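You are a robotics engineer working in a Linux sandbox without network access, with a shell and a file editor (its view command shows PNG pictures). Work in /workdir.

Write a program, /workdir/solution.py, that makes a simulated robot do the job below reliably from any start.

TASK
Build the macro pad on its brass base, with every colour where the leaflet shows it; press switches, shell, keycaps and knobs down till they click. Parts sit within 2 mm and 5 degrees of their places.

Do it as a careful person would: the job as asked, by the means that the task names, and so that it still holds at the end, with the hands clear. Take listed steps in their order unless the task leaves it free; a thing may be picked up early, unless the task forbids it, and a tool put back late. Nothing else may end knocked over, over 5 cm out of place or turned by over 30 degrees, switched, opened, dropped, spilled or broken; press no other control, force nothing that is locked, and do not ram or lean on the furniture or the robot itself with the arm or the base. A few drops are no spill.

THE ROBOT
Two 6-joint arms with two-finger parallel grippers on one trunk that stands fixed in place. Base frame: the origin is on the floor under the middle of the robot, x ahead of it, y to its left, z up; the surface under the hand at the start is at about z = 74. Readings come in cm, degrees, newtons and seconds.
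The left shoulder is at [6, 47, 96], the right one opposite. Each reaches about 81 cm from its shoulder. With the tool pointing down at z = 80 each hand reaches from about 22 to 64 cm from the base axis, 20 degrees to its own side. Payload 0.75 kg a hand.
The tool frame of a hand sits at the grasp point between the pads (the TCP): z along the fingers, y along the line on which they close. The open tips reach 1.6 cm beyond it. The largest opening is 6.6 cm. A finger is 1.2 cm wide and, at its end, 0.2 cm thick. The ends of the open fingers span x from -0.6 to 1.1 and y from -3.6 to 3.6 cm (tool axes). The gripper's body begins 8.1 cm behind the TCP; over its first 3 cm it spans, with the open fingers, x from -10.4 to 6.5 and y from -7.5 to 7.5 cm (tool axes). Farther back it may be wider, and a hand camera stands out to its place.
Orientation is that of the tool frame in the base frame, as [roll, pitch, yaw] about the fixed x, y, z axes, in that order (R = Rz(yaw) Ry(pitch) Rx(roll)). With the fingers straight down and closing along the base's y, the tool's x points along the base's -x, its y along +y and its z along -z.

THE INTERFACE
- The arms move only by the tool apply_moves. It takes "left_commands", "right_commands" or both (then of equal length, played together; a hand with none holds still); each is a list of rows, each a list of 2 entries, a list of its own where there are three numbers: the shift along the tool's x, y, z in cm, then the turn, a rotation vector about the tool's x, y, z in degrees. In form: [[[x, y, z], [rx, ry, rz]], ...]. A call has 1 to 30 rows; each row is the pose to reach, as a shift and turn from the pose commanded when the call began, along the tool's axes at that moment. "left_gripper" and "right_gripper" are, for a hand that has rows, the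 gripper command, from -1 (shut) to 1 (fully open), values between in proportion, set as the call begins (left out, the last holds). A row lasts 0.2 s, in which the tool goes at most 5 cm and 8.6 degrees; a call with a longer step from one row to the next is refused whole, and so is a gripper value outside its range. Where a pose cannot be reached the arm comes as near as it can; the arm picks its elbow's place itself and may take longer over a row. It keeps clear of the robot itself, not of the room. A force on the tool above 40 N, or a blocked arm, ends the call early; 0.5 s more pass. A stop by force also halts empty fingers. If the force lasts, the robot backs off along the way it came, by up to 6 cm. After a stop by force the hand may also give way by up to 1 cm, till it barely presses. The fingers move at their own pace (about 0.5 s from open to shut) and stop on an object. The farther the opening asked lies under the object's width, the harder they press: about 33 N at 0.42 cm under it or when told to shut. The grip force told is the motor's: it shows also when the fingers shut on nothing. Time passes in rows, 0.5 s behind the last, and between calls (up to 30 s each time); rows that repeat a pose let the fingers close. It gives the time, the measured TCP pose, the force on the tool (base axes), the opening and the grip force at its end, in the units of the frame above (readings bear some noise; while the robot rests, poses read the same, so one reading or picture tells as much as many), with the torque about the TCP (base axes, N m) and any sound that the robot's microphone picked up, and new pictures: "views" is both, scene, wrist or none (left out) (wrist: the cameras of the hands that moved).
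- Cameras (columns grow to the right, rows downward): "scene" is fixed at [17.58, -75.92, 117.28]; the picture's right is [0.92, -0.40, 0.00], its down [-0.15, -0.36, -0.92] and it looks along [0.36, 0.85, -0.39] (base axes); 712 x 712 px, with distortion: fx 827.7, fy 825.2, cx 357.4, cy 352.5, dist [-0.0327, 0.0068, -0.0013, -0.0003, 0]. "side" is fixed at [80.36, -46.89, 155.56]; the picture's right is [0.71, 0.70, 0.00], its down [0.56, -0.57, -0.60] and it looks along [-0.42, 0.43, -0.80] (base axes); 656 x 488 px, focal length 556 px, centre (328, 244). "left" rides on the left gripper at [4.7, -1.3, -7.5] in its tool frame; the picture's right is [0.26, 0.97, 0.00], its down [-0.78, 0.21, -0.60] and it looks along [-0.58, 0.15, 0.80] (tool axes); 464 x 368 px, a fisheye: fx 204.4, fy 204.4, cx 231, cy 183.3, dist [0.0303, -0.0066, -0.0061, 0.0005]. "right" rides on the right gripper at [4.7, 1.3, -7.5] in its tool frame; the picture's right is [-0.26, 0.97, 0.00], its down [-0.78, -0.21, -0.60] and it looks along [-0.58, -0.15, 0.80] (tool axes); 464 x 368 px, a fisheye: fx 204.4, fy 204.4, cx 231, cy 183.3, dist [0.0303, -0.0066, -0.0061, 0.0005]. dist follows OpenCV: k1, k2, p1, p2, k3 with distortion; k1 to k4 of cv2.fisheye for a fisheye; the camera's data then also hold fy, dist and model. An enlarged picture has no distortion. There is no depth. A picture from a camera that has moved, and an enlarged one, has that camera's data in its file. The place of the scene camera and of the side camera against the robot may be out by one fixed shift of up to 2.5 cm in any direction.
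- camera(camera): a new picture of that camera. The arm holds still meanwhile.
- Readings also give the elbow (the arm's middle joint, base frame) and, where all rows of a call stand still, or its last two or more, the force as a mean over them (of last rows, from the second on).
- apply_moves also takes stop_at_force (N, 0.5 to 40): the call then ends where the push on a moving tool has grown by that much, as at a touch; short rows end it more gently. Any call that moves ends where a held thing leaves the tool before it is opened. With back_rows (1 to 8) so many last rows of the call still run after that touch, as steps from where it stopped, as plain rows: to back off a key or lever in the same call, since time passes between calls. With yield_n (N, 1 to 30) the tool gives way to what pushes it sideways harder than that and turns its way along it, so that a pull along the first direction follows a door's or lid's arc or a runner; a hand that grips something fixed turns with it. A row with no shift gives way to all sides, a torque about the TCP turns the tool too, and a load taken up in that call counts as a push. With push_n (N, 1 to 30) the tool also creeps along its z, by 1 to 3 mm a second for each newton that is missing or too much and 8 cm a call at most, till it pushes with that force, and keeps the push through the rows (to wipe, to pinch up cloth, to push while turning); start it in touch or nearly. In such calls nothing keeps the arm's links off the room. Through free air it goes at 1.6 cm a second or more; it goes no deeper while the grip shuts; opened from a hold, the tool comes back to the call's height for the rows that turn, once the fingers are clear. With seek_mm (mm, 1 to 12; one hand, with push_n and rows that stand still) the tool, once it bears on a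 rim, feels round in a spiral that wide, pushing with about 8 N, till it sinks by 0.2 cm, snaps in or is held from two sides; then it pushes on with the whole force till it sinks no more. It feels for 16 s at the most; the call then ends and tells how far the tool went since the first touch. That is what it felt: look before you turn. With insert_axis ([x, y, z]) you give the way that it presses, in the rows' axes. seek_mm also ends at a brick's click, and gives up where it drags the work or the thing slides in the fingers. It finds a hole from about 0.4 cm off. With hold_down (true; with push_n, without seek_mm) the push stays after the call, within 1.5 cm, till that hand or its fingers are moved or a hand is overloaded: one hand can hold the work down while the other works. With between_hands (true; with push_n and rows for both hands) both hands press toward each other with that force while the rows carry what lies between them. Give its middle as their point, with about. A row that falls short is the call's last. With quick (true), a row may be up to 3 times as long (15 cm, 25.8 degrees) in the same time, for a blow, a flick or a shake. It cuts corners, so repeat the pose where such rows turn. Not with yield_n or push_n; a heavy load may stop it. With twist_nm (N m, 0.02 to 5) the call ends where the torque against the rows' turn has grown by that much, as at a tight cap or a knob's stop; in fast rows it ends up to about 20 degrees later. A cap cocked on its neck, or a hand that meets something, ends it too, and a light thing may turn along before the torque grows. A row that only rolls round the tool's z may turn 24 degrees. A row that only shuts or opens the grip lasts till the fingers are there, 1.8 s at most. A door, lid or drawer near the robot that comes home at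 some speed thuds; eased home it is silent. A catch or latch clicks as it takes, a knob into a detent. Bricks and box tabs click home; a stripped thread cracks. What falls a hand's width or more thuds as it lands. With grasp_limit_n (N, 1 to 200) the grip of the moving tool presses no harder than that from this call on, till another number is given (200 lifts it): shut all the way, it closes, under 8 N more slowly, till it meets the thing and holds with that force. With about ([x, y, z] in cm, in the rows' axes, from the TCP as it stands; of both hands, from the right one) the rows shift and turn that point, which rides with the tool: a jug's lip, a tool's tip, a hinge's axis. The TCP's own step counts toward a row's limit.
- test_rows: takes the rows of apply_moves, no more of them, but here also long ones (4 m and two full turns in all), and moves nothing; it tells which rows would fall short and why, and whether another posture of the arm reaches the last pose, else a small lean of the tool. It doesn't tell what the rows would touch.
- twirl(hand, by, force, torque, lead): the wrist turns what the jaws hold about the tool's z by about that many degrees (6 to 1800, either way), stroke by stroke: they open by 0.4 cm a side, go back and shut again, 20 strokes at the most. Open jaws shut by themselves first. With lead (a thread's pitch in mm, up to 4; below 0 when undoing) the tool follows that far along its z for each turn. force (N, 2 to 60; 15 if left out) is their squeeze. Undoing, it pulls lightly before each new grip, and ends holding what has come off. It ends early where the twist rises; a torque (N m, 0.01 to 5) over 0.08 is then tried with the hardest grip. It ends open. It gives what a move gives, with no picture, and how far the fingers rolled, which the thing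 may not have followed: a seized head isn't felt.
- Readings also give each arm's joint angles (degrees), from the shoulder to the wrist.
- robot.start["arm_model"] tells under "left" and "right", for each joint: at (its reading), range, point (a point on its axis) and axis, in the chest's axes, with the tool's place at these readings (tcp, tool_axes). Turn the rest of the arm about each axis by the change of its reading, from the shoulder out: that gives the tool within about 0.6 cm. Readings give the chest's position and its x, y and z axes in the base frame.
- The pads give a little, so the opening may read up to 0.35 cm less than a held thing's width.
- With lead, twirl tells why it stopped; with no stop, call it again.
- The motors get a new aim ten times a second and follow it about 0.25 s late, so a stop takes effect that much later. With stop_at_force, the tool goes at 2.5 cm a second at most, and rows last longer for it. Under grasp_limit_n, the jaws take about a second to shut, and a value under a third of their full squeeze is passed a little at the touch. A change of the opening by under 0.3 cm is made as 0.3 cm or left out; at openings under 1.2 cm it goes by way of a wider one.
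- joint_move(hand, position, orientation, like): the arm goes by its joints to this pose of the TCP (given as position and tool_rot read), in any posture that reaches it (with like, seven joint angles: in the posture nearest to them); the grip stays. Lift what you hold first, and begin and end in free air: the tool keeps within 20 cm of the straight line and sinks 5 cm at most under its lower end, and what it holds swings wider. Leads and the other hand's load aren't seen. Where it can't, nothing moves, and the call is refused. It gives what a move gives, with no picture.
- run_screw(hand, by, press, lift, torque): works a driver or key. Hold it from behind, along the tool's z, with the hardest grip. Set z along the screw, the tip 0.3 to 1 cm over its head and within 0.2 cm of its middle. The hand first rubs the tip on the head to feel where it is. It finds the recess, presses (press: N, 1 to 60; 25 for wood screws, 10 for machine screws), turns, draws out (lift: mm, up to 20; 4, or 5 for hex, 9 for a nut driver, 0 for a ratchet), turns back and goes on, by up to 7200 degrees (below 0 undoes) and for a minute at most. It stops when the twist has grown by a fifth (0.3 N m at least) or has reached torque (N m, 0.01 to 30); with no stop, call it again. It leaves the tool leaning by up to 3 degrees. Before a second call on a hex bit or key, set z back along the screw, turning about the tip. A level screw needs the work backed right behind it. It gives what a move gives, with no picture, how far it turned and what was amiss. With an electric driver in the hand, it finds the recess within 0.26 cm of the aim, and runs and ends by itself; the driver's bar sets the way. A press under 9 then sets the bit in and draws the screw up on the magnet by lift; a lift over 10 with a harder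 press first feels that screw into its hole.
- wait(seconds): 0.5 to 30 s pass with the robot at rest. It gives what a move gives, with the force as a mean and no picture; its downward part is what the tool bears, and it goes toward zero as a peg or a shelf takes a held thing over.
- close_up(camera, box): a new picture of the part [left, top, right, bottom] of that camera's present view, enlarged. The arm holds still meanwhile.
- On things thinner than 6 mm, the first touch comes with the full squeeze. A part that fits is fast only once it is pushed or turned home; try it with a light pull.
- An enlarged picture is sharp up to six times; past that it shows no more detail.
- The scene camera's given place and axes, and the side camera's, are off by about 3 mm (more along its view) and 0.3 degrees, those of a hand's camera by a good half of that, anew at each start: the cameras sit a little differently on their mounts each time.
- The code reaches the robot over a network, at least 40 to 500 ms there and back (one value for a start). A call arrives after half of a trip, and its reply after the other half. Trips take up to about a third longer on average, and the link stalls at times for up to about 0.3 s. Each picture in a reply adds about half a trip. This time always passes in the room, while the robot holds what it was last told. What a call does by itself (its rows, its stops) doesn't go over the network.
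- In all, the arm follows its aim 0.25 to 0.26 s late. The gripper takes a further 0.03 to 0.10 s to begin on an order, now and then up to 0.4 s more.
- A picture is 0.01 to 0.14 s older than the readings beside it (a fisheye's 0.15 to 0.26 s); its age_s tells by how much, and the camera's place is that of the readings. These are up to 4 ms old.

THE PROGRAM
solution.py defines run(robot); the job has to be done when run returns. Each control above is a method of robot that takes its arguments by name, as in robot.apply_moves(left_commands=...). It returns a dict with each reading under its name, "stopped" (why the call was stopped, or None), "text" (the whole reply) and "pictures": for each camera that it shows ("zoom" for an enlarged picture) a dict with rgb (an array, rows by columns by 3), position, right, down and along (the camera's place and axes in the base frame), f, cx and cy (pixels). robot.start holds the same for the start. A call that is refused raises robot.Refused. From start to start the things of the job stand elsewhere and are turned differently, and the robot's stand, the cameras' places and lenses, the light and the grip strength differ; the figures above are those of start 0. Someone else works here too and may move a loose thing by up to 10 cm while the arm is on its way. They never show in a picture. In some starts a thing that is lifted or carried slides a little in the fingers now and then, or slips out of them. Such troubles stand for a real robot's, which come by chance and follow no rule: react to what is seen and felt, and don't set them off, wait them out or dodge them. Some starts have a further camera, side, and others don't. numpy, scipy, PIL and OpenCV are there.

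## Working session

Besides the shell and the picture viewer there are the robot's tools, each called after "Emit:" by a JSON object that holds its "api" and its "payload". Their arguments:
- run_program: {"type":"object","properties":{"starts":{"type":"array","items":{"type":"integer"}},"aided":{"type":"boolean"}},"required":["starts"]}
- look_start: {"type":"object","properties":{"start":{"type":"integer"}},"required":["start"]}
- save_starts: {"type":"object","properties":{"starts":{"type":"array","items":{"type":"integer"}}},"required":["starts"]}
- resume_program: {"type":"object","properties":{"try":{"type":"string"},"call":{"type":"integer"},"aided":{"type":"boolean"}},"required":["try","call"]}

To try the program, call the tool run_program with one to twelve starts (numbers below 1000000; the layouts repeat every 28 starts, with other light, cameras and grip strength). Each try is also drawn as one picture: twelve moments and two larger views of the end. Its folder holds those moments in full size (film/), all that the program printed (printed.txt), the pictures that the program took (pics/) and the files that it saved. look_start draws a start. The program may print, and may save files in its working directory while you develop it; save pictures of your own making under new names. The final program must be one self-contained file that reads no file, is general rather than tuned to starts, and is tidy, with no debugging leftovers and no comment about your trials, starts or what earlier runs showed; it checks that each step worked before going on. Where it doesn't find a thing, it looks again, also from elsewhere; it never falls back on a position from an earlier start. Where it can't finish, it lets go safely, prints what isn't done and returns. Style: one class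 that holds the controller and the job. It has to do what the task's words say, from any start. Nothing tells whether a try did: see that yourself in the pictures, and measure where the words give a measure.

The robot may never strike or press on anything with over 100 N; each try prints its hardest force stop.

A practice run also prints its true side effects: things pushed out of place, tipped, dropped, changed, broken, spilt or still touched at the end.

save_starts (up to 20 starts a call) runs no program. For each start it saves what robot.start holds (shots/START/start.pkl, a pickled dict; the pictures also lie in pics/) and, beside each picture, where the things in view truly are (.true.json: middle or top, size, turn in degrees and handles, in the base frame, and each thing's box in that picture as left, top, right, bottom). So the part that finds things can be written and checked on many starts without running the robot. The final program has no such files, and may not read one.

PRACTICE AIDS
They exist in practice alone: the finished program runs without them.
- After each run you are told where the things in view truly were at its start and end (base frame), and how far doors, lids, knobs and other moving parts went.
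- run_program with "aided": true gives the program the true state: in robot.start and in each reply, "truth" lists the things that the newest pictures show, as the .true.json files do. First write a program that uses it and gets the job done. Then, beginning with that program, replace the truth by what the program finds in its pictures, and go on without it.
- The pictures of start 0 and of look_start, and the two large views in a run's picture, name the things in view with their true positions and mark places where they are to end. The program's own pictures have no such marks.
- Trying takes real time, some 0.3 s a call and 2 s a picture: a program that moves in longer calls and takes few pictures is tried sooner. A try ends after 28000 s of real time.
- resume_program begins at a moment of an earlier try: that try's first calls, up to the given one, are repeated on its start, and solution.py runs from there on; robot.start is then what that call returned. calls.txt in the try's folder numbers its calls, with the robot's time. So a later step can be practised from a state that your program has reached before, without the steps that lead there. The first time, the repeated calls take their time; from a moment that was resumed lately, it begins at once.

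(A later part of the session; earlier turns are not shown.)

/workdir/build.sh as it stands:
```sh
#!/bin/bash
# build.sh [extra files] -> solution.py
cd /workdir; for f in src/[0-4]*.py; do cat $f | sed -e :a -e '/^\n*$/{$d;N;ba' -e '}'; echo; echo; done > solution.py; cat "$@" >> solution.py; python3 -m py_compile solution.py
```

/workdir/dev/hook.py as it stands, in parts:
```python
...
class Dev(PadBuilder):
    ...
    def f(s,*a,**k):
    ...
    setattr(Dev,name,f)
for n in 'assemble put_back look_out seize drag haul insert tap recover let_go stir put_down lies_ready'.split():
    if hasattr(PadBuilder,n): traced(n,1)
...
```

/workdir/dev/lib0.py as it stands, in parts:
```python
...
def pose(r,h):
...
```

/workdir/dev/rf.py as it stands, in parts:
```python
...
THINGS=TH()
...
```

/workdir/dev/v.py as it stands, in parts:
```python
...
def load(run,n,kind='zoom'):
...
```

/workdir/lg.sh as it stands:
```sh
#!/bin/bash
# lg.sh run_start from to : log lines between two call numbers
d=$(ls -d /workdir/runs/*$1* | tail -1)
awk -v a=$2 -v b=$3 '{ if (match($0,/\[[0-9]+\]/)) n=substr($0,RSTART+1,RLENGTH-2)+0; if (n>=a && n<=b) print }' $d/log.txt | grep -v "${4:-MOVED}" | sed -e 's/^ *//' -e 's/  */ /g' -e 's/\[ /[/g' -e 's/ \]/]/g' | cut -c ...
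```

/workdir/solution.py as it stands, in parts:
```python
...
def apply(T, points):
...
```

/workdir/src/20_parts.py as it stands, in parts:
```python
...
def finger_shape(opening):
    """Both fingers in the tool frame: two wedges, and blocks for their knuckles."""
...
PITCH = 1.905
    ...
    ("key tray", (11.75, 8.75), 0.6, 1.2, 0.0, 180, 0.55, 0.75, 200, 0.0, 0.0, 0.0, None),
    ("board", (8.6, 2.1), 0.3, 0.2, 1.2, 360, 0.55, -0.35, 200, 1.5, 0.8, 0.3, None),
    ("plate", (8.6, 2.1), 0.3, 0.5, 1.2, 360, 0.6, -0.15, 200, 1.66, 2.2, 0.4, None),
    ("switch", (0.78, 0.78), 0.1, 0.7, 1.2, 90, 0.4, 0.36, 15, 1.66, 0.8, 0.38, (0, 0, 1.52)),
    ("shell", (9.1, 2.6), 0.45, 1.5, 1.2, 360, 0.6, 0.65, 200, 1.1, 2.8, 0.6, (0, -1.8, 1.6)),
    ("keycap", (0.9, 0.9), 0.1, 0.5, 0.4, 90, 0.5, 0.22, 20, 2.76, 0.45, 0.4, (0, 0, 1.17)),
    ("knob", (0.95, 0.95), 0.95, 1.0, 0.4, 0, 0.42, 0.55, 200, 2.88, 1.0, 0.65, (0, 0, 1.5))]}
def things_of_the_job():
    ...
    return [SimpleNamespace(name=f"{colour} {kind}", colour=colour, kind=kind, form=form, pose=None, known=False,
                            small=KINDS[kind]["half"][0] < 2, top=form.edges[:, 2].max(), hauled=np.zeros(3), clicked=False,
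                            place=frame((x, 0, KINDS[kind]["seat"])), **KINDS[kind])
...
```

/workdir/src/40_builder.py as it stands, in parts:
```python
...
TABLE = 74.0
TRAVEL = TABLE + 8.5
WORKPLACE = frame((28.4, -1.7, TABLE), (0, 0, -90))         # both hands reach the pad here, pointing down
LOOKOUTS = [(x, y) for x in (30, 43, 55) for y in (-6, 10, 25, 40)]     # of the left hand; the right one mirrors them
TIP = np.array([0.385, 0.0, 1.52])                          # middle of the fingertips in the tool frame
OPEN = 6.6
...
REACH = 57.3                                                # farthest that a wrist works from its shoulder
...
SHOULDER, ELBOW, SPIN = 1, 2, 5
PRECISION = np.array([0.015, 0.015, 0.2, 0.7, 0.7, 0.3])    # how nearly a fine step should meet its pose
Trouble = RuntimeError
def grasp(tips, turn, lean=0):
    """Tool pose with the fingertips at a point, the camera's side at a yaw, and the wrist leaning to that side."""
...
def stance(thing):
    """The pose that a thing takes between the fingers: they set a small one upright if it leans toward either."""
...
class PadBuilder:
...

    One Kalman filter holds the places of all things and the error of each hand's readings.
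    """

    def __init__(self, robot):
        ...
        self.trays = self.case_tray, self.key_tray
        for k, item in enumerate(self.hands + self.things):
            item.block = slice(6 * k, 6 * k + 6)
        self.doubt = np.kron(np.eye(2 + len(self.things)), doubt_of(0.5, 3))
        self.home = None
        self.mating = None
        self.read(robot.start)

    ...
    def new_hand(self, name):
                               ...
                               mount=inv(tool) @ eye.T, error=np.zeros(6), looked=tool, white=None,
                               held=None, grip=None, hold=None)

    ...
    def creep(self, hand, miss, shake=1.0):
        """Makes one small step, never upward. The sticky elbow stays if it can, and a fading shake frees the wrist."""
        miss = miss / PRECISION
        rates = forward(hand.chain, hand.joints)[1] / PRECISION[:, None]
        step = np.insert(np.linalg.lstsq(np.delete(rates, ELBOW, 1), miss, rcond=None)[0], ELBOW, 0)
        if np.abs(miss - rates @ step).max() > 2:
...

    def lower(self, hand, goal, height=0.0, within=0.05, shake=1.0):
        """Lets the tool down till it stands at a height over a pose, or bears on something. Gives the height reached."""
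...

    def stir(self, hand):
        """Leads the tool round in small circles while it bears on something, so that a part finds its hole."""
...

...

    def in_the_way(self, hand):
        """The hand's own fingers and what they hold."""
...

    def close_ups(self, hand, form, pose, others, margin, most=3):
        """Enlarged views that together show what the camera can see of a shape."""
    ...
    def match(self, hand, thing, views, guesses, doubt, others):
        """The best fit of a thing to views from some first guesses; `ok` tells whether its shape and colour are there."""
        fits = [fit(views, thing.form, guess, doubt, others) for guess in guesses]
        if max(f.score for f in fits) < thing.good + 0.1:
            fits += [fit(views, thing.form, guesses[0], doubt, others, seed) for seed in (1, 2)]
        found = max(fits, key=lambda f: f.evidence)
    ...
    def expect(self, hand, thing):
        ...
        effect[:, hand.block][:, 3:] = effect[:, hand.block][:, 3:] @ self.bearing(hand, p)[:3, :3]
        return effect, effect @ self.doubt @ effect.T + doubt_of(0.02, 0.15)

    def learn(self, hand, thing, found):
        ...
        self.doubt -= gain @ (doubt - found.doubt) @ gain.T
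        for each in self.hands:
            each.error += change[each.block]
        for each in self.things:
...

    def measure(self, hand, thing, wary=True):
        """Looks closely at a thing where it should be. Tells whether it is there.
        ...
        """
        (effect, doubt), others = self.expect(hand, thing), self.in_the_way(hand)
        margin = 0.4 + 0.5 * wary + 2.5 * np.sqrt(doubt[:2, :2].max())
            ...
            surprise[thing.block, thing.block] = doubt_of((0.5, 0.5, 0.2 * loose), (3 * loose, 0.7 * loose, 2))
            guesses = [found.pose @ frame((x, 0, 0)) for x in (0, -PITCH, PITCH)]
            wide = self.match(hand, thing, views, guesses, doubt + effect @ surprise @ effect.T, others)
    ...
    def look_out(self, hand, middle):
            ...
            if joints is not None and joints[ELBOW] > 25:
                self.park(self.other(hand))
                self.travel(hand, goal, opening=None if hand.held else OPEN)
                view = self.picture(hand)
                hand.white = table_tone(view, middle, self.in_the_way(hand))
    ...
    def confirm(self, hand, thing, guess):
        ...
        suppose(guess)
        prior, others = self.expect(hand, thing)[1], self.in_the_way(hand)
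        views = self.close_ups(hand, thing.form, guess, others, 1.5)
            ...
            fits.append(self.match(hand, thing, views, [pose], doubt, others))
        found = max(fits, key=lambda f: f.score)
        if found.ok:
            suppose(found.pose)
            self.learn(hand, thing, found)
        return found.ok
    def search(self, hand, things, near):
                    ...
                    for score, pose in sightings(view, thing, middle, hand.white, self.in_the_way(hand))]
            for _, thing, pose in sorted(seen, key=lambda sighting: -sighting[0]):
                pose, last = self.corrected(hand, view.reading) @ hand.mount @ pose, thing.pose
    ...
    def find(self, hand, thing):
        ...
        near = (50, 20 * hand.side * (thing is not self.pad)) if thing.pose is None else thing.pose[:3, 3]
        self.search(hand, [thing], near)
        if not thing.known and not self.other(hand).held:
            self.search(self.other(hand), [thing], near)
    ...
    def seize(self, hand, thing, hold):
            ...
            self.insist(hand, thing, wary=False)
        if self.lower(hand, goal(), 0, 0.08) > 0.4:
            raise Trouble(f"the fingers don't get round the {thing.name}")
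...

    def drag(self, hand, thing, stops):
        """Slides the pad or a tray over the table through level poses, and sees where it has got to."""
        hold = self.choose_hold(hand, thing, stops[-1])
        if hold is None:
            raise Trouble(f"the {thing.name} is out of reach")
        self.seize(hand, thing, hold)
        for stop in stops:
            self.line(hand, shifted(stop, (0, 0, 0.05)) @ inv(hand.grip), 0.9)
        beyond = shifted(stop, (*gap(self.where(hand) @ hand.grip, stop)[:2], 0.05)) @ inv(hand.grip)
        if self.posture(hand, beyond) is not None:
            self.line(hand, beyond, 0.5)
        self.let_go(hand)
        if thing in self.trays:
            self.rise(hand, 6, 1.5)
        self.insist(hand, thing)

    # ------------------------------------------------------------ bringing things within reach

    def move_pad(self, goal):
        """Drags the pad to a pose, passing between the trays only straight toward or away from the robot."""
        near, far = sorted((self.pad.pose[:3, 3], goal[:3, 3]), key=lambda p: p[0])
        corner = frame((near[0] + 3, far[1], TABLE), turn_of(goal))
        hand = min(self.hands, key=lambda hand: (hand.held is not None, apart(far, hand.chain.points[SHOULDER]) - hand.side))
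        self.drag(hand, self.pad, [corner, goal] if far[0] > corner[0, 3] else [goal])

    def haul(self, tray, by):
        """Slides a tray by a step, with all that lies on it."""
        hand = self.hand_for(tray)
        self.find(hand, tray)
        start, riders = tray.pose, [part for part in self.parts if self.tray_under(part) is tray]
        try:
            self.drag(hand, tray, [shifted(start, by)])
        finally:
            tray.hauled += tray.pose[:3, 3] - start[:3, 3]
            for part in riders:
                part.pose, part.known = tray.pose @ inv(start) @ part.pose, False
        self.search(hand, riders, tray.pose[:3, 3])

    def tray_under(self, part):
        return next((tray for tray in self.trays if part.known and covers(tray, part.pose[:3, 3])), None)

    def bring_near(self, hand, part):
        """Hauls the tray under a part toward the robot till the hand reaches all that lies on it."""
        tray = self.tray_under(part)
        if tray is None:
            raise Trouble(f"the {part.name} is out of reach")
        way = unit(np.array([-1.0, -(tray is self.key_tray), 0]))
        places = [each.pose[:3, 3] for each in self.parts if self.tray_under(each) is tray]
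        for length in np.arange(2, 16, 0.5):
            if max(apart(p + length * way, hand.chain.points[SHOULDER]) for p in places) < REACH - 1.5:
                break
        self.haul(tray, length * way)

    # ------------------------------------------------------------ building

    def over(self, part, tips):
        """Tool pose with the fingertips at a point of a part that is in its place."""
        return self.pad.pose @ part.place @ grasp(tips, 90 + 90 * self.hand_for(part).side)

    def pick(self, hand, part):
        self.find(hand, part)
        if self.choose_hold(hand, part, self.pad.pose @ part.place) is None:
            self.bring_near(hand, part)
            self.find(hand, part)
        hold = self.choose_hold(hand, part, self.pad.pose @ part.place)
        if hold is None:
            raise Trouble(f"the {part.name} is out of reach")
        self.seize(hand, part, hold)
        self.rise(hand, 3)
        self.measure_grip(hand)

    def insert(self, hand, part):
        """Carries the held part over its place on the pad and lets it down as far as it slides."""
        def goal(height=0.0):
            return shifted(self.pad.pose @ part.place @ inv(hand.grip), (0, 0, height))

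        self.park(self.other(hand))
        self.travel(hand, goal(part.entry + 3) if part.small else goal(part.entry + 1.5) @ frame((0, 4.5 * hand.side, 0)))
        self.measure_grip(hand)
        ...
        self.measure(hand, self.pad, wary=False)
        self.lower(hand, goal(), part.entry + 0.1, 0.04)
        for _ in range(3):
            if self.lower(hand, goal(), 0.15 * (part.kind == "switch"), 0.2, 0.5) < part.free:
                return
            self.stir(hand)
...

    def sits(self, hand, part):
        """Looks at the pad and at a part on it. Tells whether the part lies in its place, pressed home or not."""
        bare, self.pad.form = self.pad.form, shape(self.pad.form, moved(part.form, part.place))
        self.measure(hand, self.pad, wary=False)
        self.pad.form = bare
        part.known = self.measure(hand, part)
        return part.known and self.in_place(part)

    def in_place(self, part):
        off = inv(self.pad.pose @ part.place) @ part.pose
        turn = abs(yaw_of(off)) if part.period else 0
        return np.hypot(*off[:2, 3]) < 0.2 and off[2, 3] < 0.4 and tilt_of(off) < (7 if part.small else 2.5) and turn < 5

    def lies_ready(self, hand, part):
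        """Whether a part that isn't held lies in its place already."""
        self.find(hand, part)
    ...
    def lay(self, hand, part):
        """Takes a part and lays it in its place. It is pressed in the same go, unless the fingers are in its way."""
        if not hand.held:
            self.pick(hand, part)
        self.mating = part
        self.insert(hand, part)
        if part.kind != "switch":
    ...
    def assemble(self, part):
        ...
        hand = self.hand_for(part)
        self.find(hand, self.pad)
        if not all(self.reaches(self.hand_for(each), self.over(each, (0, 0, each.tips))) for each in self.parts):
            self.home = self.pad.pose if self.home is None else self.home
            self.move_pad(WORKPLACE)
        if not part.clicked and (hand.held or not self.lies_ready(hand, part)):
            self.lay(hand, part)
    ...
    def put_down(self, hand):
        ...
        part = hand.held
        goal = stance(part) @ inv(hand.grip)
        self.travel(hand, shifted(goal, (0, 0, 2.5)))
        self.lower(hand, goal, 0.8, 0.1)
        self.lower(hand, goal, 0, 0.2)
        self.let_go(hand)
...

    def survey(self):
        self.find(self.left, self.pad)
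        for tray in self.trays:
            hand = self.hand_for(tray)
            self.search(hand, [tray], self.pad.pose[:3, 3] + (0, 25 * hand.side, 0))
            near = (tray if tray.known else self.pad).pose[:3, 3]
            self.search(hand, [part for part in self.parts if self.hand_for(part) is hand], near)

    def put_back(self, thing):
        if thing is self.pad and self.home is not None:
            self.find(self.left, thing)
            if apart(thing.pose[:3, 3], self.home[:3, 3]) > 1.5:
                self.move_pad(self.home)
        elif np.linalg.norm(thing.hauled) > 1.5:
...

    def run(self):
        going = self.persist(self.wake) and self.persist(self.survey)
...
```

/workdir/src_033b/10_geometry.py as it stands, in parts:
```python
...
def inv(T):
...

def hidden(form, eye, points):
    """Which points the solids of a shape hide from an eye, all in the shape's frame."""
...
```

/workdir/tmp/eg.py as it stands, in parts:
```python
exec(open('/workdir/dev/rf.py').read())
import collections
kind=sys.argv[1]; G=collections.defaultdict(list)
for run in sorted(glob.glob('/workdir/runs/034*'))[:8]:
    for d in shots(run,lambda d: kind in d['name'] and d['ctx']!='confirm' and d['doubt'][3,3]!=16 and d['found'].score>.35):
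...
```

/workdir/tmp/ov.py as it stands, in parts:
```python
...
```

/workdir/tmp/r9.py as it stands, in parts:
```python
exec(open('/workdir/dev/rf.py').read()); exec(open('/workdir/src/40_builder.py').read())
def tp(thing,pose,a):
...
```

```bash
cd /workdir && ./lg.sh 034_start186 221 240 "==" | sed -e 's/ d \[/ d[/' -e 's/np.float64//' | cut -c1-150 | head -16; echo; ./lg.sh 034_start180 305 326 "==" | cut -c1-150 | sed -n 2,13p; echo;  ./lg.sh 034_start180 766 790 "==" | cut -c1-150 | sed -n 2,15p
```

```text
[221] v79 measure_grip teal switch [55.85 -27.51 77.89 -1.75 3.41 -89.68] d[0.06 0.02 -0.09 -1.37 2.91 0.32] 0.43 e101 0.3s 
[221] v80 measure_grip teal switch [55.87 -27.5 77.87 -1.97 2.6 -90.03] d[0.08 0.03 -0.11 -1.61 2.09 -0.02] 0.41 e96 0.6s 
[221] > insert right teal switch
[225] v81 measure_grip teal switch [28.34 4.67 78.9 -0.01 1.17 -87.5] d[-0.03 -0. 0.02 0.5 0.95 0.52] 0.49 e136 0.3s 
[227] v82 measure brass base [28.97 -2.17 73.66 0.95 2.45 -90.7] d[0.39 -0.51 -0.36 0.89 2.47 -2.52] 0.42 e317 0.7s NO
[227] v83 measure brass base [28.51 -2.32 74.89 0.76 2.43 -90.72] d[-0.45 -0.15 1.23 -0.19 -0.02 -0.03] 0.60 e663 0.8s 
err [0.15 0.09 0.02 -0.79] tilt 0.0/0 hand [-0.21 0.38 -0.75 -4.95 -0.29 2.02]
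[230] lower 2 (1.7000000000000002, 0.15) [0.02 -0.11 1.57 -0.49 0.04 -0.17] [-0.4 0.8 0.1] 1.47
[231] v84 measure_grip teal switch [28.74 4.26 77.26 -0.68 0.11 -89.95] d[-0. -0. 0. -0.2 0.07 0.01] 0.50 e140 0.3s 
[233] v85 measure brass base [28.66 -1.97 74.01 0.13 0.63 -89.83] d[-0.09 0.04 -0.02 0.12 0.62 -0.04] 0.53 e467 0.3s 
err [0.08 -0.05 0.02 -0.77] tilt 0.0/0 hand [-0.25 0.21 -0.75 -5.46 -0.39 2.09]
[240] lower 7 (0.9, 0.04) [-0.02 -0.06 0.71 -0.57 0.28 -0.27] [-2.7 -5.4 0.3] 1.47

[305] > insert right teal switch
[309] v96 measure_grip teal switch [29.07 5.07 79.22 0.26 0.09 -88.59] d [-0. 0.01 -0.03 -0.11 0.2 0.14] 0.52 e148 0.1s 
[311] v97 measure brass base [29.06 -1.56 73.99 0.26 -0.31 -88.12] d [0.03 -0.06 -0.02 0.26 -0.33 0.6] 0.74 e880 0.3s 
[311] v98 measure brass base [29.06 -1.55 73.98 0.37 -0.44 -88.11] d [0. 0. -0.01 0.11 -0.13 0.01] 0.74 e884 0.7s 
err [0.02 -0.2 0. 0.36] tilt 0.0/0 hand [-0.1 0.2 -0.09 -0.85 -1.14 -1.22]
[315] lower 4 (1.7000000000000002, 0.15) [0.07 -0.11 1.48 -1.7 0.85 -0.01] [-2.2 -5.5 0.] 1.48
[316] v99 measure_grip teal switch [28.9 4.72 77.16 -1.83 1.06 -88.53] d [-0. -0.01 0.01 -0.13 0.2 0.1] 0.52 e148 0.1s 
[318] v100 measure brass base [29.02 -1.48 74.02 0.13 -0.24 -88.71] d [0.01 0.02 0.02 0.13 -0.25 -0.07] 0.74 e834 0.1s 
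err [0.01 -0.2 0. 0.36] tilt 0.0/0 hand [-0.1 0.19 -0.12 -0.71 -0.97 -1.18]
[324] lower 6 (0.9, 0.04) [0.01 0.07 0.53 -1.51 0.77 0.05] [1.3 3. 0.9] 1.48

[766] > insert right green keycap
[770] v216 measure_grip green keycap [29.01 1.01 80.14 -0.14 0.17 -88.32] d [-0. -0. 0.01 0.18 0.12 0.09] 0.77 e135 0.1s 
[772] v217 measure brass base [29.14 -1.46 74. -0.02 -0.22 -88.48] d [0.04 -0.01 -0.01 -0.04 -0.21 0.1] 0.62 e464 0.2s 
[772] v218 measure brass base [29.15 -1.46 73.99 -0.01 -0.39 -88.48] d [0.01 0. -0. 0.01 -0.17 -0.] 0.62 e466 0.8s 
err [0.1 -0.05 0.01 0.43] tilt 0.0/0 hand [0.1 0.45 -0.13 -0.49 -1.01 -1.35]
[776] lower 4 (1.35, 0.15) [0.02 0.03 1.4 -0.21 0.18 -0.04] [-1.6 -2.2 -0.3] 1.71
[777] v219 measure_grip green keycap [29.04 1.16 78.18 -0.3 0.28 -88.57] d [-0. -0. 0. -0.11 0.11 0.04] 0.77 e135 0.1s 
[779] v220 measure brass base [29.15 -1.44 73.99 -0.03 -0.21 -88.65] d [0.05 0.01 -0.02 -0.05 -0.21 -0.07] 0.63 e461 0.2s 
err [0.1 -0.05 0.01 0.42] tilt 0.0/0 hand [0.07 0.44 -0.11 -0.31 -0.95 -1.31]
[788] lower 9 (0.55, 0.04) [-0.13 -0.11 0.38 -1.19 0.55 0.03] [1.3 2.9 1.1] 1.71
[790] lower 2 (0.0, 0.2, 0.5) [-0.06 0.03 0.3 -0.89 0.36 -0.07] [-2.7 -6.2 6.4] 1.71
```

```bash
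cd /workdir && grep -n "put_back black case" runs/034_start192/log.txt | head -3; n=$(grep -m1 "== put_back black case" runs/034_start192/log.txt | sed -e 's/.*call \([0-9]*\).*/\1/'); ./lg.sh 034_start192 $n $((n+50)) "==\|recover\|put_back\|haul\|drag" | sed -e 's/np.float64//' | cut -c1-150 | head -24; ./lg.sh 034_start192 123 146 "==" | sed -e 's/np.float64//' | cut -c1-150 | sed -n 4,18p
```

```text
303:== put_back black case tray: call 418 t 705
304:[418] > put_back black case tray
315:== put_back black case tray: call 435 t 737
[418] TROUBLE in assemble: the brass base is nowhere to be seen
[418] > seize left black case tray hold [5. 0. 0.75 0. 0. -90.] cost -0.66
[423] v94 measure black case tray [52.19 35.22 74.73 2.11 0.63 -92.83] d [-0.44 0. 0.72 2.11 0.64 -0.19] 0.65 e132 0.3s 
[423] v95 measure black case tray [52.19 35.22 74.74 2.18 0.69 -92.86] d [0.01 -0.01 0.01 0.07 0.06 -0.03] 0.65 e134 0.3s 
err [-1.27 -1.63 0.02 -1.61] tilt 0.0/0 hand [-0.06 -0.35 -0.78 2.61 2.34 -2.5]
[427] lower 3 ((1.25), 0.2) [-0.09 0.05 1.1 0.23 0.38 0.2] [-4.1 0.8 0.8] 2.79
[430] lower 3 (0, 0.08) [0.01 -0.04 0. 0.03 0.29 0.09] [-1.3 0.8 0.5] 2.79
[431] TROUBLE in seize: the grip on the black case tray missed
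[435] > look_out left [52.43 34.97 74.]
[439] v96 confirm black case tray [53.28 38.86 73.97 -0.08 1.11 -2.65] d [0.15 0.04 -0.03 -0.08 1.11 -0.76] 0.51 e94 0.1s NO
[439] v97 confirm black case tray [52.57 37.84 73.75 -0.69 2.18 -93.26] d [-0.56 -0.99 -0.25 -0.71 2.17 -1.38] 0.52 e103 0.1s NO
[439] > look_out left [55. 40. 74.]
[443] v98 confirm black case tray [53.15 39.1 74.03 0.25 0.71 -1.6] d [-0.1 0.15 0.03 0.25 0.71 0.28] 0.51 e116 0.1s NO
[443] v99 confirm black case tray [52.94 38.09 73.95 -0.24 0.84 -91.76] d [-0.31 -0.86 -0.05 -0.24 0.84 0.12] 0.26 e3 0.1s NO
[443] > look_out left [55. 25. 74.]
[447] v100 confirm black case tray [52.54 36.64 73.93 -0.93 -0.45 -93.27] d [-0.36 0.09 -0.07 -0.93 -0.46 -1.16] 0.66 e158 0.0s 
[447] v101 confirm black case tray [53.39 35.44 74.13 -0.73 -0.28 -3.25] d [0.49 -1.11 0.13 -0.73 -0.29 -1.16] 0.55 e113 0.1s NO
err [-1.33 0.39 0. -2.29] tilt 0.0/0 hand [-0.06 -0.36 -0.84 3.24 3.06 -2.52]
[447] > seize left black case tray hold [0. -12.6 0.75 0. 0. 180.] cost -0.75
[450] v102 measure black case tray [53.1 36.28 74.33 -0.43 -1.4 -92.39] d [0.72 -0.71 0.33 -0.44 -1.39 0.9] 0.62 e154 0.1s 
[450] v103 measure black case tray [53.1 36.29 74.44 -1.08 -1.54 -92.39] d [0. 0.01 0.11 -0.64 -0.14 -0.] 0.63 e152 0.2s 
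err [-0.99 -0.03 0. -1.08] tilt 0.0/0 hand [-0.18 -0.24 -0.88 3.29 4.45 -2.16]
[455] lower 4 ((1.25), 0.2) [0.18 -0.09 1.42 -0.24 -0.48 0.16] [-1.6 0.4 8.8] 2.5
[457] lower 2 (0, 0.08) [0.43 -0.09 1.34 -0.14 -0.49 0.36] [-7.5 1.8 29.8] 2.44
[131] lower 2 ((1.25), 0.2) [-0.12 -0.05 1.21 0.1 0.16 -0.17] [-1.4 0.3 1.1] 2.78
[134] lower 3 (0, 0.08) [-0.05 -0.04 0.05 -0.1 0.15 0.13] [-3.6 -0.5 0.7] 2.78
grip 0.56 [-0.2 0.1 6.3]
MOVED 136 silver pad plate [63.2, 36.4, 75.4] -90.0 -> [61.9, 36.6, 75.4] -91.0 tilt 0 [75.2, 75.7]
MOVED 136 cream pad shell [44.6, 32.7, 76.2] -91.0 -> [43.2, 33.3, 76.2] -92.0 tilt 0 [75.4, 77.0]
[137] > let_go left
[144] v54 measure black case tray [52.51 37.11 73.92 0.27 0.32 -92.15] d [0.18 0.33 -0.08 0.27 0.32 -1.03] 0.58 e105 0.2s 
[144] v55 measure black case tray [52.74 35.4 74.61 0.73 -0.25 -92.42] d [0.22 -1.71 0.69 0.46 -0.57 -0.27] 0.66 e131 0.3s 
err [-1.11 -1.04 0.01 -1.04] tilt 0.0/0 hand [0.01 0.3 -0.75 2.61 1.81 -1.88]
[144] > look_out left [52.59 35.56 74.]
```

```bash
cd /workdir && python3 tmp/ov.py 3 440 034_start192:54 034_start192:55 034_start192:100 034_start192:102
```

```text
(no output)
```

View /workdir/tmp/a.png

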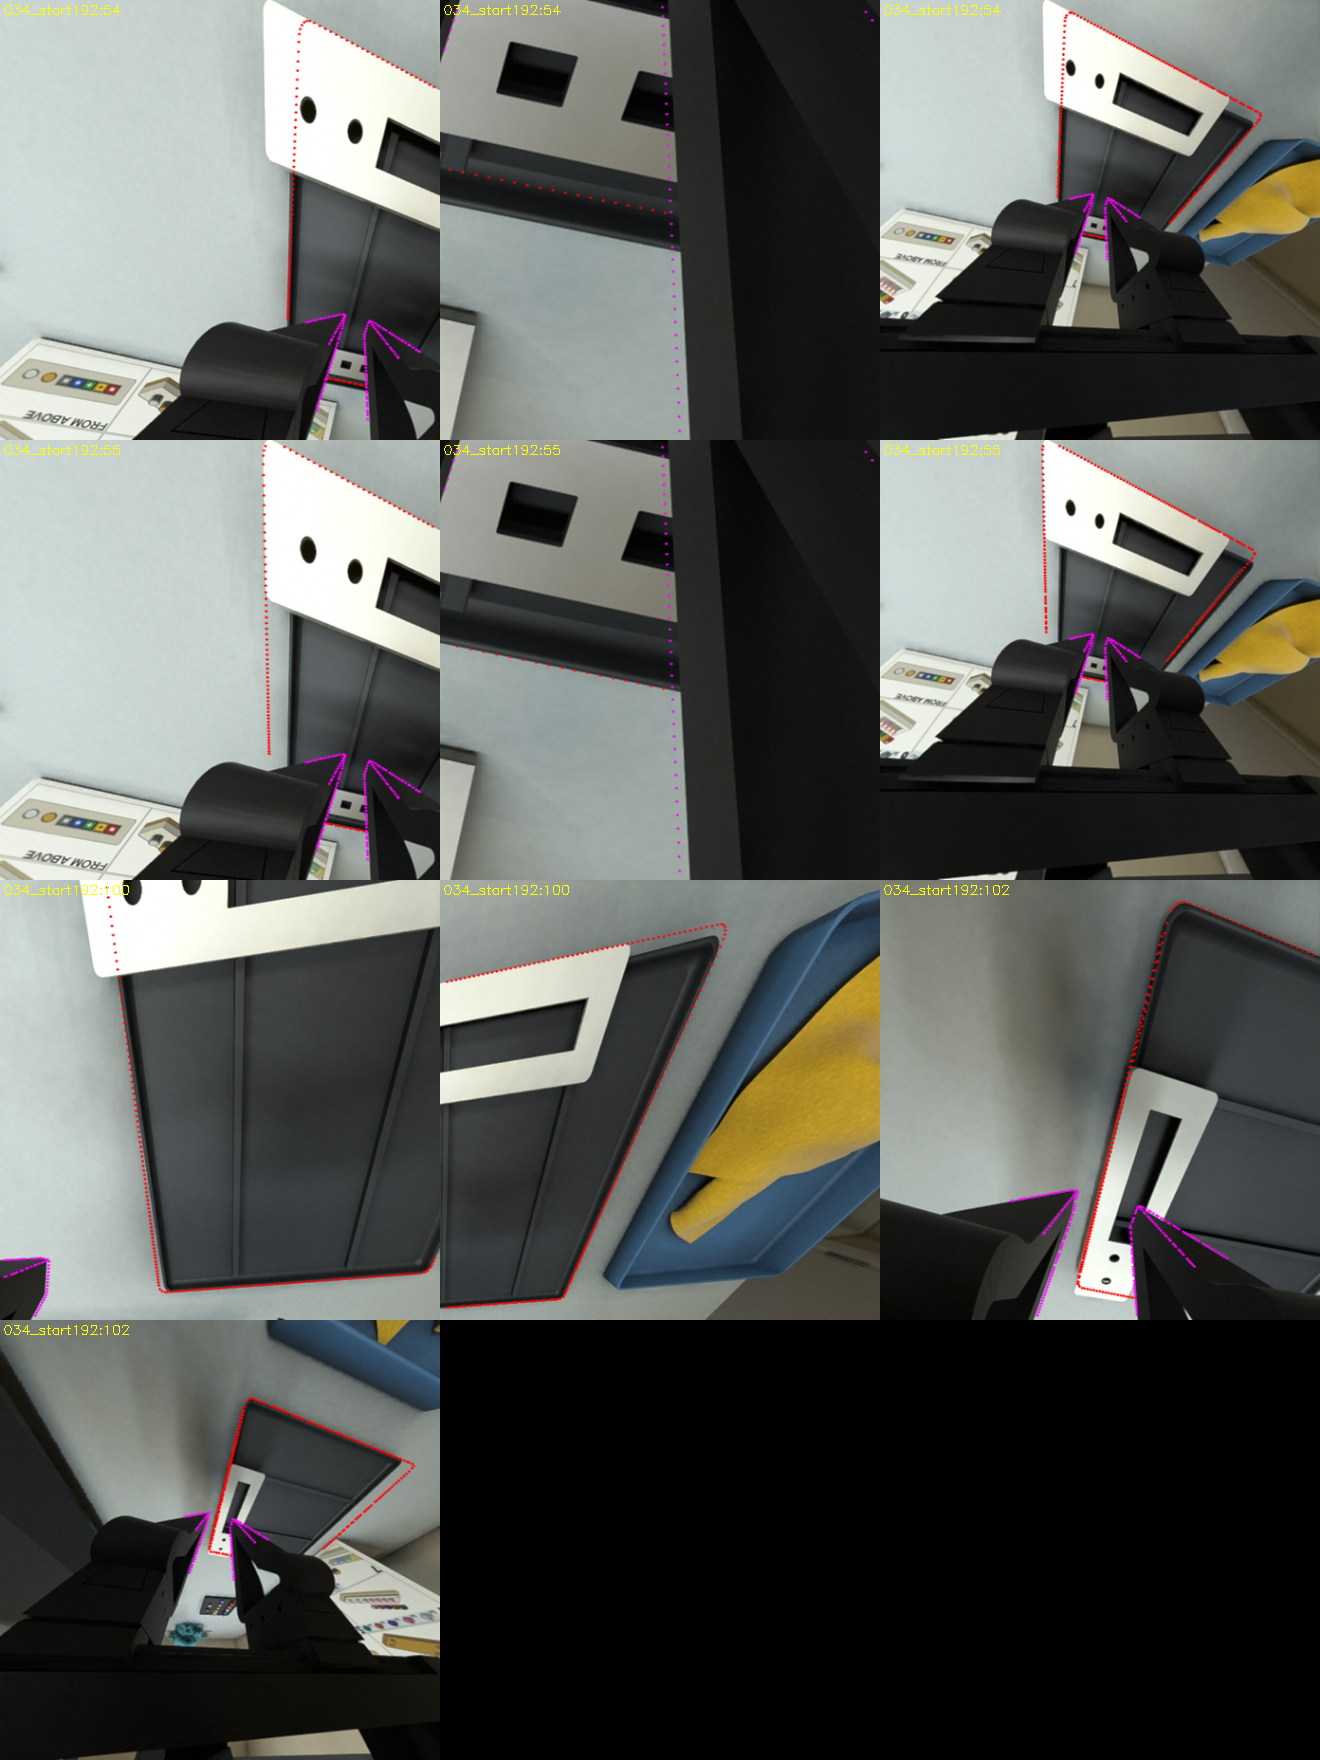

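```bash
cd /workdir && python3 - <<'E'
exec(open('/workdir/dev/rf.py').read())
import collections
R=collections.defaultdict(list)
for run in sorted(glob.glob('/workdir/runs/034*')):
    L=open(run+'/log.txt').read().split('\n')
    for i,l in enumerate(L):
        if 'SITS' in l and '[' in l:
            vs=[re.search(r' v(\d+) measure (\w+ \w+)',x) for x in L[i-6:i]]; vs=[(int(m.group(1)),m.group(2)) for m in vs if m]
            pad=[n for n,nm in vs if nm=='brass base']; pt=[n for n,nm in vs if nm!='brass base']
            if not pad or not pt: continue
            P=pickle.load(open(f'{run}/f{pad[-1]:03d}.pkl','rb')); D=pickle.load(open(f'{run}/f{pt[0]:03d}.pkl','rb'))
            th=THINGS[D['name']]; off=inv(P['found'].pose@th.place)@D['found'].pose
            tilt=int(l.split()[-1]); row=np.r_[change_of(off),P['found'].score]
            if tilt==0: R[th.kind].append(row)
            elif not th.small: print(run[-3:],th.name,tilt,row)
for k,v in R.items(): v=np.array(v); print(k,len(v),'med',np.median(v,0),'\n      max',np.abs(v-np.median(v,0)).max(0))
E
```

```text
182 silver plate 2 [-0.04  0.01  0.22  2.45  0.25 -0.09  0.41]
182 silver plate 2 [-0.07  0.03  0.17  2.7   0.31  0.01  0.46]
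186 silver plate 2 [-0.06  0.11  0.17  0.93  0.99 -0.82  0.37]
191 silver plate 3 [ 0.02  0.14  0.49  2.02 -3.25  1.12  0.3 ]
191 silver plate 3 [ 0.01  0.03  0.31  1.49 -2.57  0.27  0.32]
192 silver plate 11 [-0.34  0.47  1.55 -4.75 -5.15  0.57  0.23]
194 silver plate 3 [ 0.02  0.11  0.23  2.1  -1.58  0.87  0.37]
195 silver plate 14 [ -0.02  -0.09   0.57 -11.63  -0.42  -1.32   0.26]
195 silver plate 14 [  0.03  -0.1    0.59 -11.72  -0.42  -1.36   0.26]
board 12 med [-0.03 -0.01 -0.01  0.7   0.03  0.07  0.67] 
      max [0.08 0.04 0.05 1.21 0.12 0.73 0.06]
plate 8 med [ 0.02  0.03 -0.06  0.04  0.08 -0.07  0.66] 
      max [0.1  0.05 0.11 1.03 0.33 0.34 0.05]
switch 43 med [ 0.02 -0.01  0.14 -0.25  0.59  0.14  0.61] 
      max [0.12 0.37 0.1  3.39 1.97 0.99 0.37]
shell 7 med [-0.   -0.01 -0.02  0.21 -0.11 -0.03  0.63] 
      max [0.1  0.06 0.02 0.38 0.24 0.23 0.02]
keycap 35 med [ 0.05 -0.01  0.05  0.14 -1.06 -0.03  0.65] 
      max [0.08 0.09 0.21 1.34 1.44 1.28 0.08]
knob 14 med [ 0.01 -0.02 -0.01 -0.82 -0.57 -0.03  0.67] 
      max [0.04 0.05 0.13 0.73 0.4  0.43 0.07]
```

```bash
cd /workdir && cp -r src src_034 && python3 - <<'E'
def rep(a,b,n=1):
    global s
    assert s.count(a)>=1,a
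    s=s.replace(a,b) if n==0 else s.replace(a,b,n)
def between(a,b,new):
    global s
    i=s.index(a); j=s.index(b,i); s=s[:i]+new+s[j:]
p='src/10_geometry.py'; s=open(p).read()
rep('''def hidden(form''','''def grown(form, by):
    """The solids of a shape, each made larger all round."""
    return SimpleNamespace(edges=form.edges, solids=[
        SimpleNamespace(planes=s.planes - (0, 0, 0, by), middle=s.middle, radius=s.radius + 2 * by) for s in form.solids])


def hidden(form''')
open(p,'w').write(s)

p='src/20_parts.py'; s=open(p).read()
rep('("board", (8.6, 2.1), 0.3, 0.2, 1.2, 360, 0.55, -0.35, 200, 1.5, 0.8, 0.3, None)','("board", (8.6, 2.1), 0.3, 0.2, 1.2, 360, 0.55, -0.3, 200, 1.5, 0.9, 0.33, None)')
rep('0.6, -0.15, 200, 1.66, 2.2, 0.4, None)','0.6, 0.05, 200, 1.66, 2.2, 0.25, None)')
rep('1.2, 90, 0.4, 0.36, 15, 1.66, 0.8, 0.38,','1.2, 90, 0.3, 0.38, 15, 1.66, 0.8, 0.33,')
rep('0.22, 20, 2.76, 0.45, 0.4,','0.22, 20, 2.76, 0.7, 0.4,')
rep("hauled=np.zeros(3), clicked=False,","home=None, clicked=False,")
open(p,'w').write(s)

p='src/40_builder.py'; s=open(p).read()
rep("frame((28.4, -1.7, TABLE)","frame((28.4, -2.5, TABLE)")
rep('''        for k, item in enumerate(self.hands + self.things):
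            item.block = slice(6 * k, 6 * k + 6)
        self.doubt = np.kron(np.eye(2 + len(self.things)), doubt_of(0.5, 3))
        self.home = None
''','''        self.at_pad = SimpleNamespace(hand=None, error=np.zeros(6), looked=None)
        for k, item in enumerate([*self.hands, self.at_pad, *self.things]):
            item.block = slice(6 * k, 6 * k + 6)
        self.doubt = np.kron(np.eye(3 + len(self.things)), doubt_of(0.5, 3))
''')
rep('''    One Kalman filter holds the places of all things and the error of each hand's readings.
''','''    One Kalman filter holds the places of all things and the error of each hand's readings. As that error
    changes with posture, the filter also remembers what it was when the working hand last stood over the pad.
''')
rep('''        miss = miss / PRECISION
        rates = forward(hand.chain, hand.joints)[1] / PRECISION[:, None]
''','''        tool, rates = forward(hand.chain, hand.joints)
        rates[:3] += np.radians(np.cross(rates[3:].T, tool[:3, :3] @ TIP)).T
        miss, rates = miss / PRECISION, rates / PRECISION[:, None]
''')
rep('"""Makes one small step, never upward. The sticky','"""Moves the tips one small step, never upward. The sticky')
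between('    def lower(','    def stir(','''    def miss(self, hand, goal):
        """Shift and turn that would take the fingertips to where they are with the tool at a pose."""
        return gap(self.where(hand) @ frame(TIP), goal @ frame(TIP))

    def lower(self, hand, goal, height=0.0, within=0.05, shake=1.0):
        """Lets the tool down till it stands at a height over a pose, or bears on something. Gives the height reached."""
        stalls = trims = 0
        for _ in range(25):
            miss = self.miss(hand, goal)
            above = -miss[2] - height
            trims += above < 0.08
            if stalls >= 2 or trims > 4 or (above < 0.08 and np.hypot(*miss[:2]) < within):
                break
            drop = np.clip(above, 0, max(0.3, above / 2)) * (above > 0.08)
            z = hand.tool[2, 3]
            self.creep(hand, np.r_[0.9 * miss[:2], -drop, 0.7 * miss[3:]], shake)
            stalls = (stalls + 1) * (drop > 0 and z - hand.tool[2, 3] < 0.25 * drop)
        return -self.miss(hand, goal)[2]

    def align(self, hand, goal, height, within, sag):
        """Lowers the tool, and comes down anew whenever it ends up aside, or lower than it may sag."""
        for attempt in range(5):
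            if attempt:
                self.rise(hand, 1.2)
            over = self.lower(hand, goal, height, within) - height
            if over > 0.3 or (over > -sag and np.hypot(*self.miss(hand, goal)[:2]) < within + 0.04):
                break
        return over

''')
between('    def in_the_way(','    def close_ups(','''    def in_the_way(self, hand, thing=None):
        """What may hide a thing, with a margin: the hand's fingers, what they hold, and large parts that lie about."""
        tool = self.where(hand)
        others = [(grown(finger_shape(max(hand.opening - 0.1, 0)), 0.03), tool)]
        if hand.held:
            others.append((grown(hand.held.form, 0.25 if not hand.held.small else 0.1), tool @ hand.grip))
        if thing is not None and not thing.rest:
            others += [(grown(part.form, 0.5), part.pose) for part in self.lying() if not part.small]
        return others

    def lying(self):
        """The parts that lie loose in known places."""
        return [part for part in self.parts if part.known and all(part is not hand.held for hand in self.hands)]

''')
rep("fits = [fit(views, thing.form, guess, doubt, others) for guess in guesses]","fits = [fit(views, thing.form, guess, doubt, others, seed) for seed, guess in enumerate(guesses)]")
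rep("for seed in (1, 2)]","for seed in (21, 22)]")
rep("        return effect, effect @ self.doubt @ effect.T + doubt_of(0.02, 0.15)","        noise = doubt_of(0.25, 1) if thing in self.trays else doubt_of(0.02, 0.15)\n        return effect, effect @ self.doubt @ effect.T + noise")
rep('''        for each in self.hands:
            each.error += change[each.block]''','''        for each in *self.hands, self.at_pad:
            each.error += change[each.block]''')
rep('''    def measure(self''','''    def copy_error(self, source, target):
        """Hands on an estimate of a hand's error with all that is known about it."""
        target.error, target.looked = source.error.copy(), source.looked
        self.doubt[target.block] = self.doubt[source.block]
        self.doubt[:, target.block] = self.doubt[:, source.block]

    def measure(self''')
rep("self.expect(hand, thing), self.in_the_way(hand)","self.expect(hand, thing), self.in_the_way(hand, thing)")
rep("self.expect(hand, thing)[1], self.in_the_way(hand)","self.expect(hand, thing)[1], self.in_the_way(hand, thing)")
rep("guesses = [found.pose @ frame((x, 0, 0)) for x in (0, -PITCH, PITCH)]","""steps = (0,) if thing in self.trays else (0, -PITCH, PITCH)
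            guesses = [pose @ frame((x, 0, 0)) for pose in (found.pose, thing.pose) for x in steps]""")
rep('''        found = max(fits, key=lambda f: f.score)
        if found.ok:
''','''        found = max(fits, key=lambda f: f.score)
        found.ok &= found.score > 0.42
        if found.ok:
''')
rep('''        self.search(hand, [thing], near)
        if not thing.known and not''','''        if thing is self.pad and not thing.known:
            self.at_pad.hand = None
        self.search(hand, [thing], near)
        if not thing.known and not''')
rep("if self.lower(hand, goal(), 0, 0.08) > 0.4:","if self.align(hand, goal(), 0, 0.08, 0.15) > 0.4:")
between('    def drag(','    def tray_under(','''    def drag(self, hand, thing, stops):
        """Slides the pad or a tray over the table through level poses, with all that lies on it, and looks at it there."""
        hold = self.choose_hold(hand, thing, stops[-1])
        if hold is None:
            raise Trouble(f"the {thing.name} is out of reach")
        self.seize(hand, thing, hold)
        thing.home = thing.pose if thing.home is None else thing.home
        riders = [(part, inv(thing.pose) @ part.pose) for part in self.lying() if covers(thing, part.pose[:3, 3])]
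        try:
            for stop in stops:
                self.line(hand, shifted(stop, (0, 0, 0.05)) @ inv(hand.grip), 0.9)
            beyond = shifted(stop, (*gap(self.where(hand) @ hand.grip, stop)[:2], 0.05)) @ inv(hand.grip)
            if self.posture(hand, beyond) is not None:
                self.line(hand, beyond, 0.5)
        finally:
            self.let_go(hand)
            for part, place in riders:
                self.suppose(part, thing.pose @ place, 0.4, 2)
        if thing in self.trays:
            self.rise(hand, 6, 1.5)
        self.insist(hand, thing)

    # ------------------------------------------------------------ bringing things within reach

    def move_pad(self, goal):
        """Drags the pad to a pose, passing between the trays only straight toward or away from the robot."""
        near, far = sorted((self.pad.pose[:3, 3], goal[:3, 3]), key=lambda p: p[0])
        corner = frame((near[0] + 3, far[1], TABLE), turn_of(goal))
        hand = min(self.hands, key=lambda hand: (hand.held is not None, apart(far, hand.chain.points[SHOULDER]) - hand.side))
        self.at_pad.hand = None
        self.drag(hand, self.pad, [corner, goal] if far[0] > corner[0, 3] else [goal])

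    def haul(self, tray, goal):
        """Drags a tray to a pose, and finds the parts on it before and after."""
        hand = self.hand_for(tray)
        self.search(hand, [part for part in self.parts if self.hand_for(part) is hand], tray.pose[:3, 3])
        riders = [part for part in self.lying() if covers(tray, part.pose[:3, 3])]
        try:
            self.drag(hand, tray, [goal])
        finally:
            for part in riders:
                part.known = False
        self.search(hand, riders, tray.pose[:3, 3])

''')
between('    def tray_under(','    # ------------------------------------------------------------ building','''    def bring_near(self, hand, part):
        """Hauls the tray under a part toward the robot till the hand reaches all that lies on it."""
        tray = self.key_tray if part.small else self.case_tray
        self.find(hand, tray)
        if not covers(tray, part.pose[:3, 3]):
            raise Trouble(f"the {part.name} is out of reach")
        way = unit(np.array([-1.0, -(tray is self.key_tray), 0]))
        places = [each.pose[:3, 3] for each in self.lying() if covers(tray, each.pose[:3, 3])]
        for length in np.arange(2, 16, 0.5):
            if max(apart(p + length * way, hand.chain.points[SHOULDER]) for p in places) < REACH - 1.5:
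                break
        self.haul(tray, shifted(tray.pose, length * way))

    def ready_pad(self, hand):
        """Sees to it that both hands reach the pad, and that this one has had a good look at it."""
        self.find(hand, self.pad)
        if not all(self.reaches(self.hand_for(part), self.over(part, (0, 0, part.tips))) for part in self.parts):
            self.move_pad(WORKPLACE)
        if self.at_pad.hand is not hand:
            self.park(self.other(hand))
            for height in (9, 4):
                goal = self.pad.pose @ grasp((0, 0, self.pad.top + height), 90 + 90 * hand.side)
                self.travel(hand, goal, opening=None if hand.held else OPEN)
                self.insist(hand, self.pad)
            self.at_pad.hand = hand
            self.copy_error(hand, self.at_pad)

''')
rep('''        self.park(self.other(hand))
        self.travel(hand, goal(part.entry + 3) if''','''        self.park(self.other(hand))
        self.copy_error(self.at_pad, hand)
        self.travel(hand, goal(part.entry + 3) if''')
rep("        self.lower(hand, goal(), part.entry + 0.1, 0.04)\n","        self.align(hand, goal(), part.entry + 0.1, 0.04, 0.25)\n")
between('    def sits(','    def in_place(','''    def sits(self, hand, part):
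        """Looks at the pad and at a part on it. Tells whether the part lies in its place, pressed home or not."""
        part.known = False
        self.doubt[self.pad.block, self.pad.block] += doubt_of((0.1, 0.1, 0), (0, 0, 0.5))
        bare, self.pad.form = self.pad.form, shape(self.pad.form, moved(part.form, part.place))
        try:
            whole = self.measure(hand, self.pad, wary=False)
        finally:
            self.pad.form = bare
        part.known = self.measure(hand, part)
        if self.at_pad.hand is hand:
            self.copy_error(hand, self.at_pad)
        return part.known and self.in_place(part) and (whole or part.small)

''')
rep('''        if not hand.held:
            self.pick(hand, part)
        self.mating''','''        if not hand.held and covers(self.pad, part.pose[:3, 3]):
            self.pick(hand, part)
        self.ready_pad(hand)
        if not hand.held:
            self.pick(hand, part)
        self.mating''')
between('        self.find(hand, self.pad)\n        if not all(self.reaches(self.hand_for(each)','        if not part.clicked and (hand.held','')
rep("self.choose_hold(hand, part, self.pad.pose @ part.place)","self.choose_hold(hand, part, WORKPLACE @ part.place)",0)
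between('    def survey(','    def run(','''    def survey(self):
        self.find(self.left, self.pad)
        for hand, tray in zip(self.hands, self.trays):
            parts = [part for part in self.parts if self.hand_for(part) is hand]
            self.search(hand, parts + [tray], self.pad.pose[:3, 3] + (3, 26 * hand.side, 0))

    def put_back(self, thing):
        if thing.home is not None:
            self.find(self.hand_for(thing), thing)
            if apart(thing.pose[:3, 3], thing.home[:3, 3]) > 1.5:
                self.move_pad(thing.home) if thing is self.pad else self.haul(thing, thing.home)

''')
rep('''            for _, thing, pose in sorted(seen, key=lambda sighting: -sighting[0]):''','''            for _, thing, pose in sorted(seen, key=lambda sighting: (sighting[1] in self.trays, -sighting[0])):''')
open(p,'w').write(s)
E
grep -n "hauled\|self.home\|tray_under" src/*.py; sed -i "s/stir put_down lies_ready/stir put_down lies_ready ready_pad/" dev/hook.py; ./build.sh dev/hook.py tmp/full.py; grep -n "def assemble" -A14 src/40_builder.py | head -20
```

```text
773:    def assemble(self, part):
774-        """Puts a part in its place on the pad, and presses it till it clicks if it is one that does."""
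775-        hand = self.hand_for(part)
776-        if not part.clicked and (hand.held or not self.lies_ready(hand, part)):
777-            self.lay(hand, part)
778-        if part.button and not part.clicked:
779-            self.tap(hand, part)
780-        if part.button and not part.clicked:
781-            raise Trouble(f"the {part.name} hasn't clicked")
782-        self.pad.form = shape(self.pad.form, moved(part.form, part.place))
783-        if not part.small:
784-            self.pad.colour, self.pad.face = part.colour, part.seat + part.face
785-        self.pad.top = max(self.pad.top, part.seat + part.top)
786-        self.parts.remove(part)
787-        part.known = False
```

```bash
cd /workdir && python3 - <<'E'
def rep(a,b,n=1):
    global s
    assert s.count(a)>=1,a
    s=s.replace(a,b) if n==0 else s.replace(a,b,n)
def between(a,b,new):
    global s
    i=s.index(a); j=s.index(b,i); s=s[:i]+new+s[j:]
p='src/20_parts.py'; s=open(p).read()
rep('1.5, 0.9, 0.33, None)','1.5, 0.9, 0.25, None)')
rep('1.66, 2.2, 0.25, None)','1.66, 2.2, 0.2, None)')
rep('1.66, 0.8, 0.33,','1.66, 0.8, 0.3,')
open(p,'w').write(s)
p='src/40_builder.py'; s=open(p).read()
rep("held=None, grip=None, hold=None)","held=None, grip=None, hold=None, source=None)")
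rep('''        self.seize(hand, part, hold)
        self.rise(hand, 3)
        self.measure_grip(hand)
''','''        self.seize(hand, part, hold)
        if not covers(self.pad, part.pose[:3, 3]):
            hand.source = hand.tool @ hand.grip
        self.rise(hand, 3)
        self.measure_grip(hand)

    @staticmethod
    def overreach(hand):
        """How much farther down the held part the fingertips are than they should be."""
        return hand.held.tips - apply(inv(hand.grip), TIP)[2]
''')
rep('''        for _ in range(3):
            if self.lower(hand, goal(), 0.15 * (part.kind == "switch"), 0.2, 0.5) < part.free:
''','''        free = part.free + np.clip(self.overreach(hand), 0, 0.15)
        for _ in range(3):
            if self.lower(hand, goal(), 0.15 * (part.kind == "switch"), 0.2, 0.5) < free:
''')
rep('''        self.mating = part
        self.insert(hand, part)''','''        if self.overreach(hand) > 0.35:
            self.put_down(hand)
            raise Trouble(f"the {part.name} was gripped too low")
        self.mating = part
        self.insert(hand, part)''')
rep("        goal = stance(part) @ inv(hand.grip)\n        self.travel(hand, shifted(goal, (0, 0, 2.5)))\n        self.lower(hand, goal, 0.8, 0.1)\n","        goal = self.corrected(hand, hand.source @ inv(hand.grip))\n        self.travel(hand, shifted(goal, (0, 0, 2.5)))\n        self.align(hand, goal, 0.8, 0.05, 0.3)\n")
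rep('''        self.find(hand, self.pad)
        if not all(''','''        if hand.held and not hand.held.small and not (self.pad.known and self.at_pad.hand is hand):
            self.put_down(hand)
        self.find(hand, self.pad)
        if not all(''')
rep('''            if apart(thing.pose[:3, 3], thing.home[:3, 3]) > 1.5:
                self.move_pad(thing.home) if thing is self.pad else self.haul(thing, thing.home)
''','''            astray = apart(thing.pose[:3, 3], thing.home[:3, 3]) > 1.5
            if astray and thing is self.pad:
                self.move_pad(thing.home)
            elif astray:
                self.haul(thing, thing.home)
''')
open(p,'w').write(s)
E
./build.sh dev/hook.py tmp/full.py && python3 -m pyflakes solution.py 2>/dev/null | head
```

```text
(no output)
```

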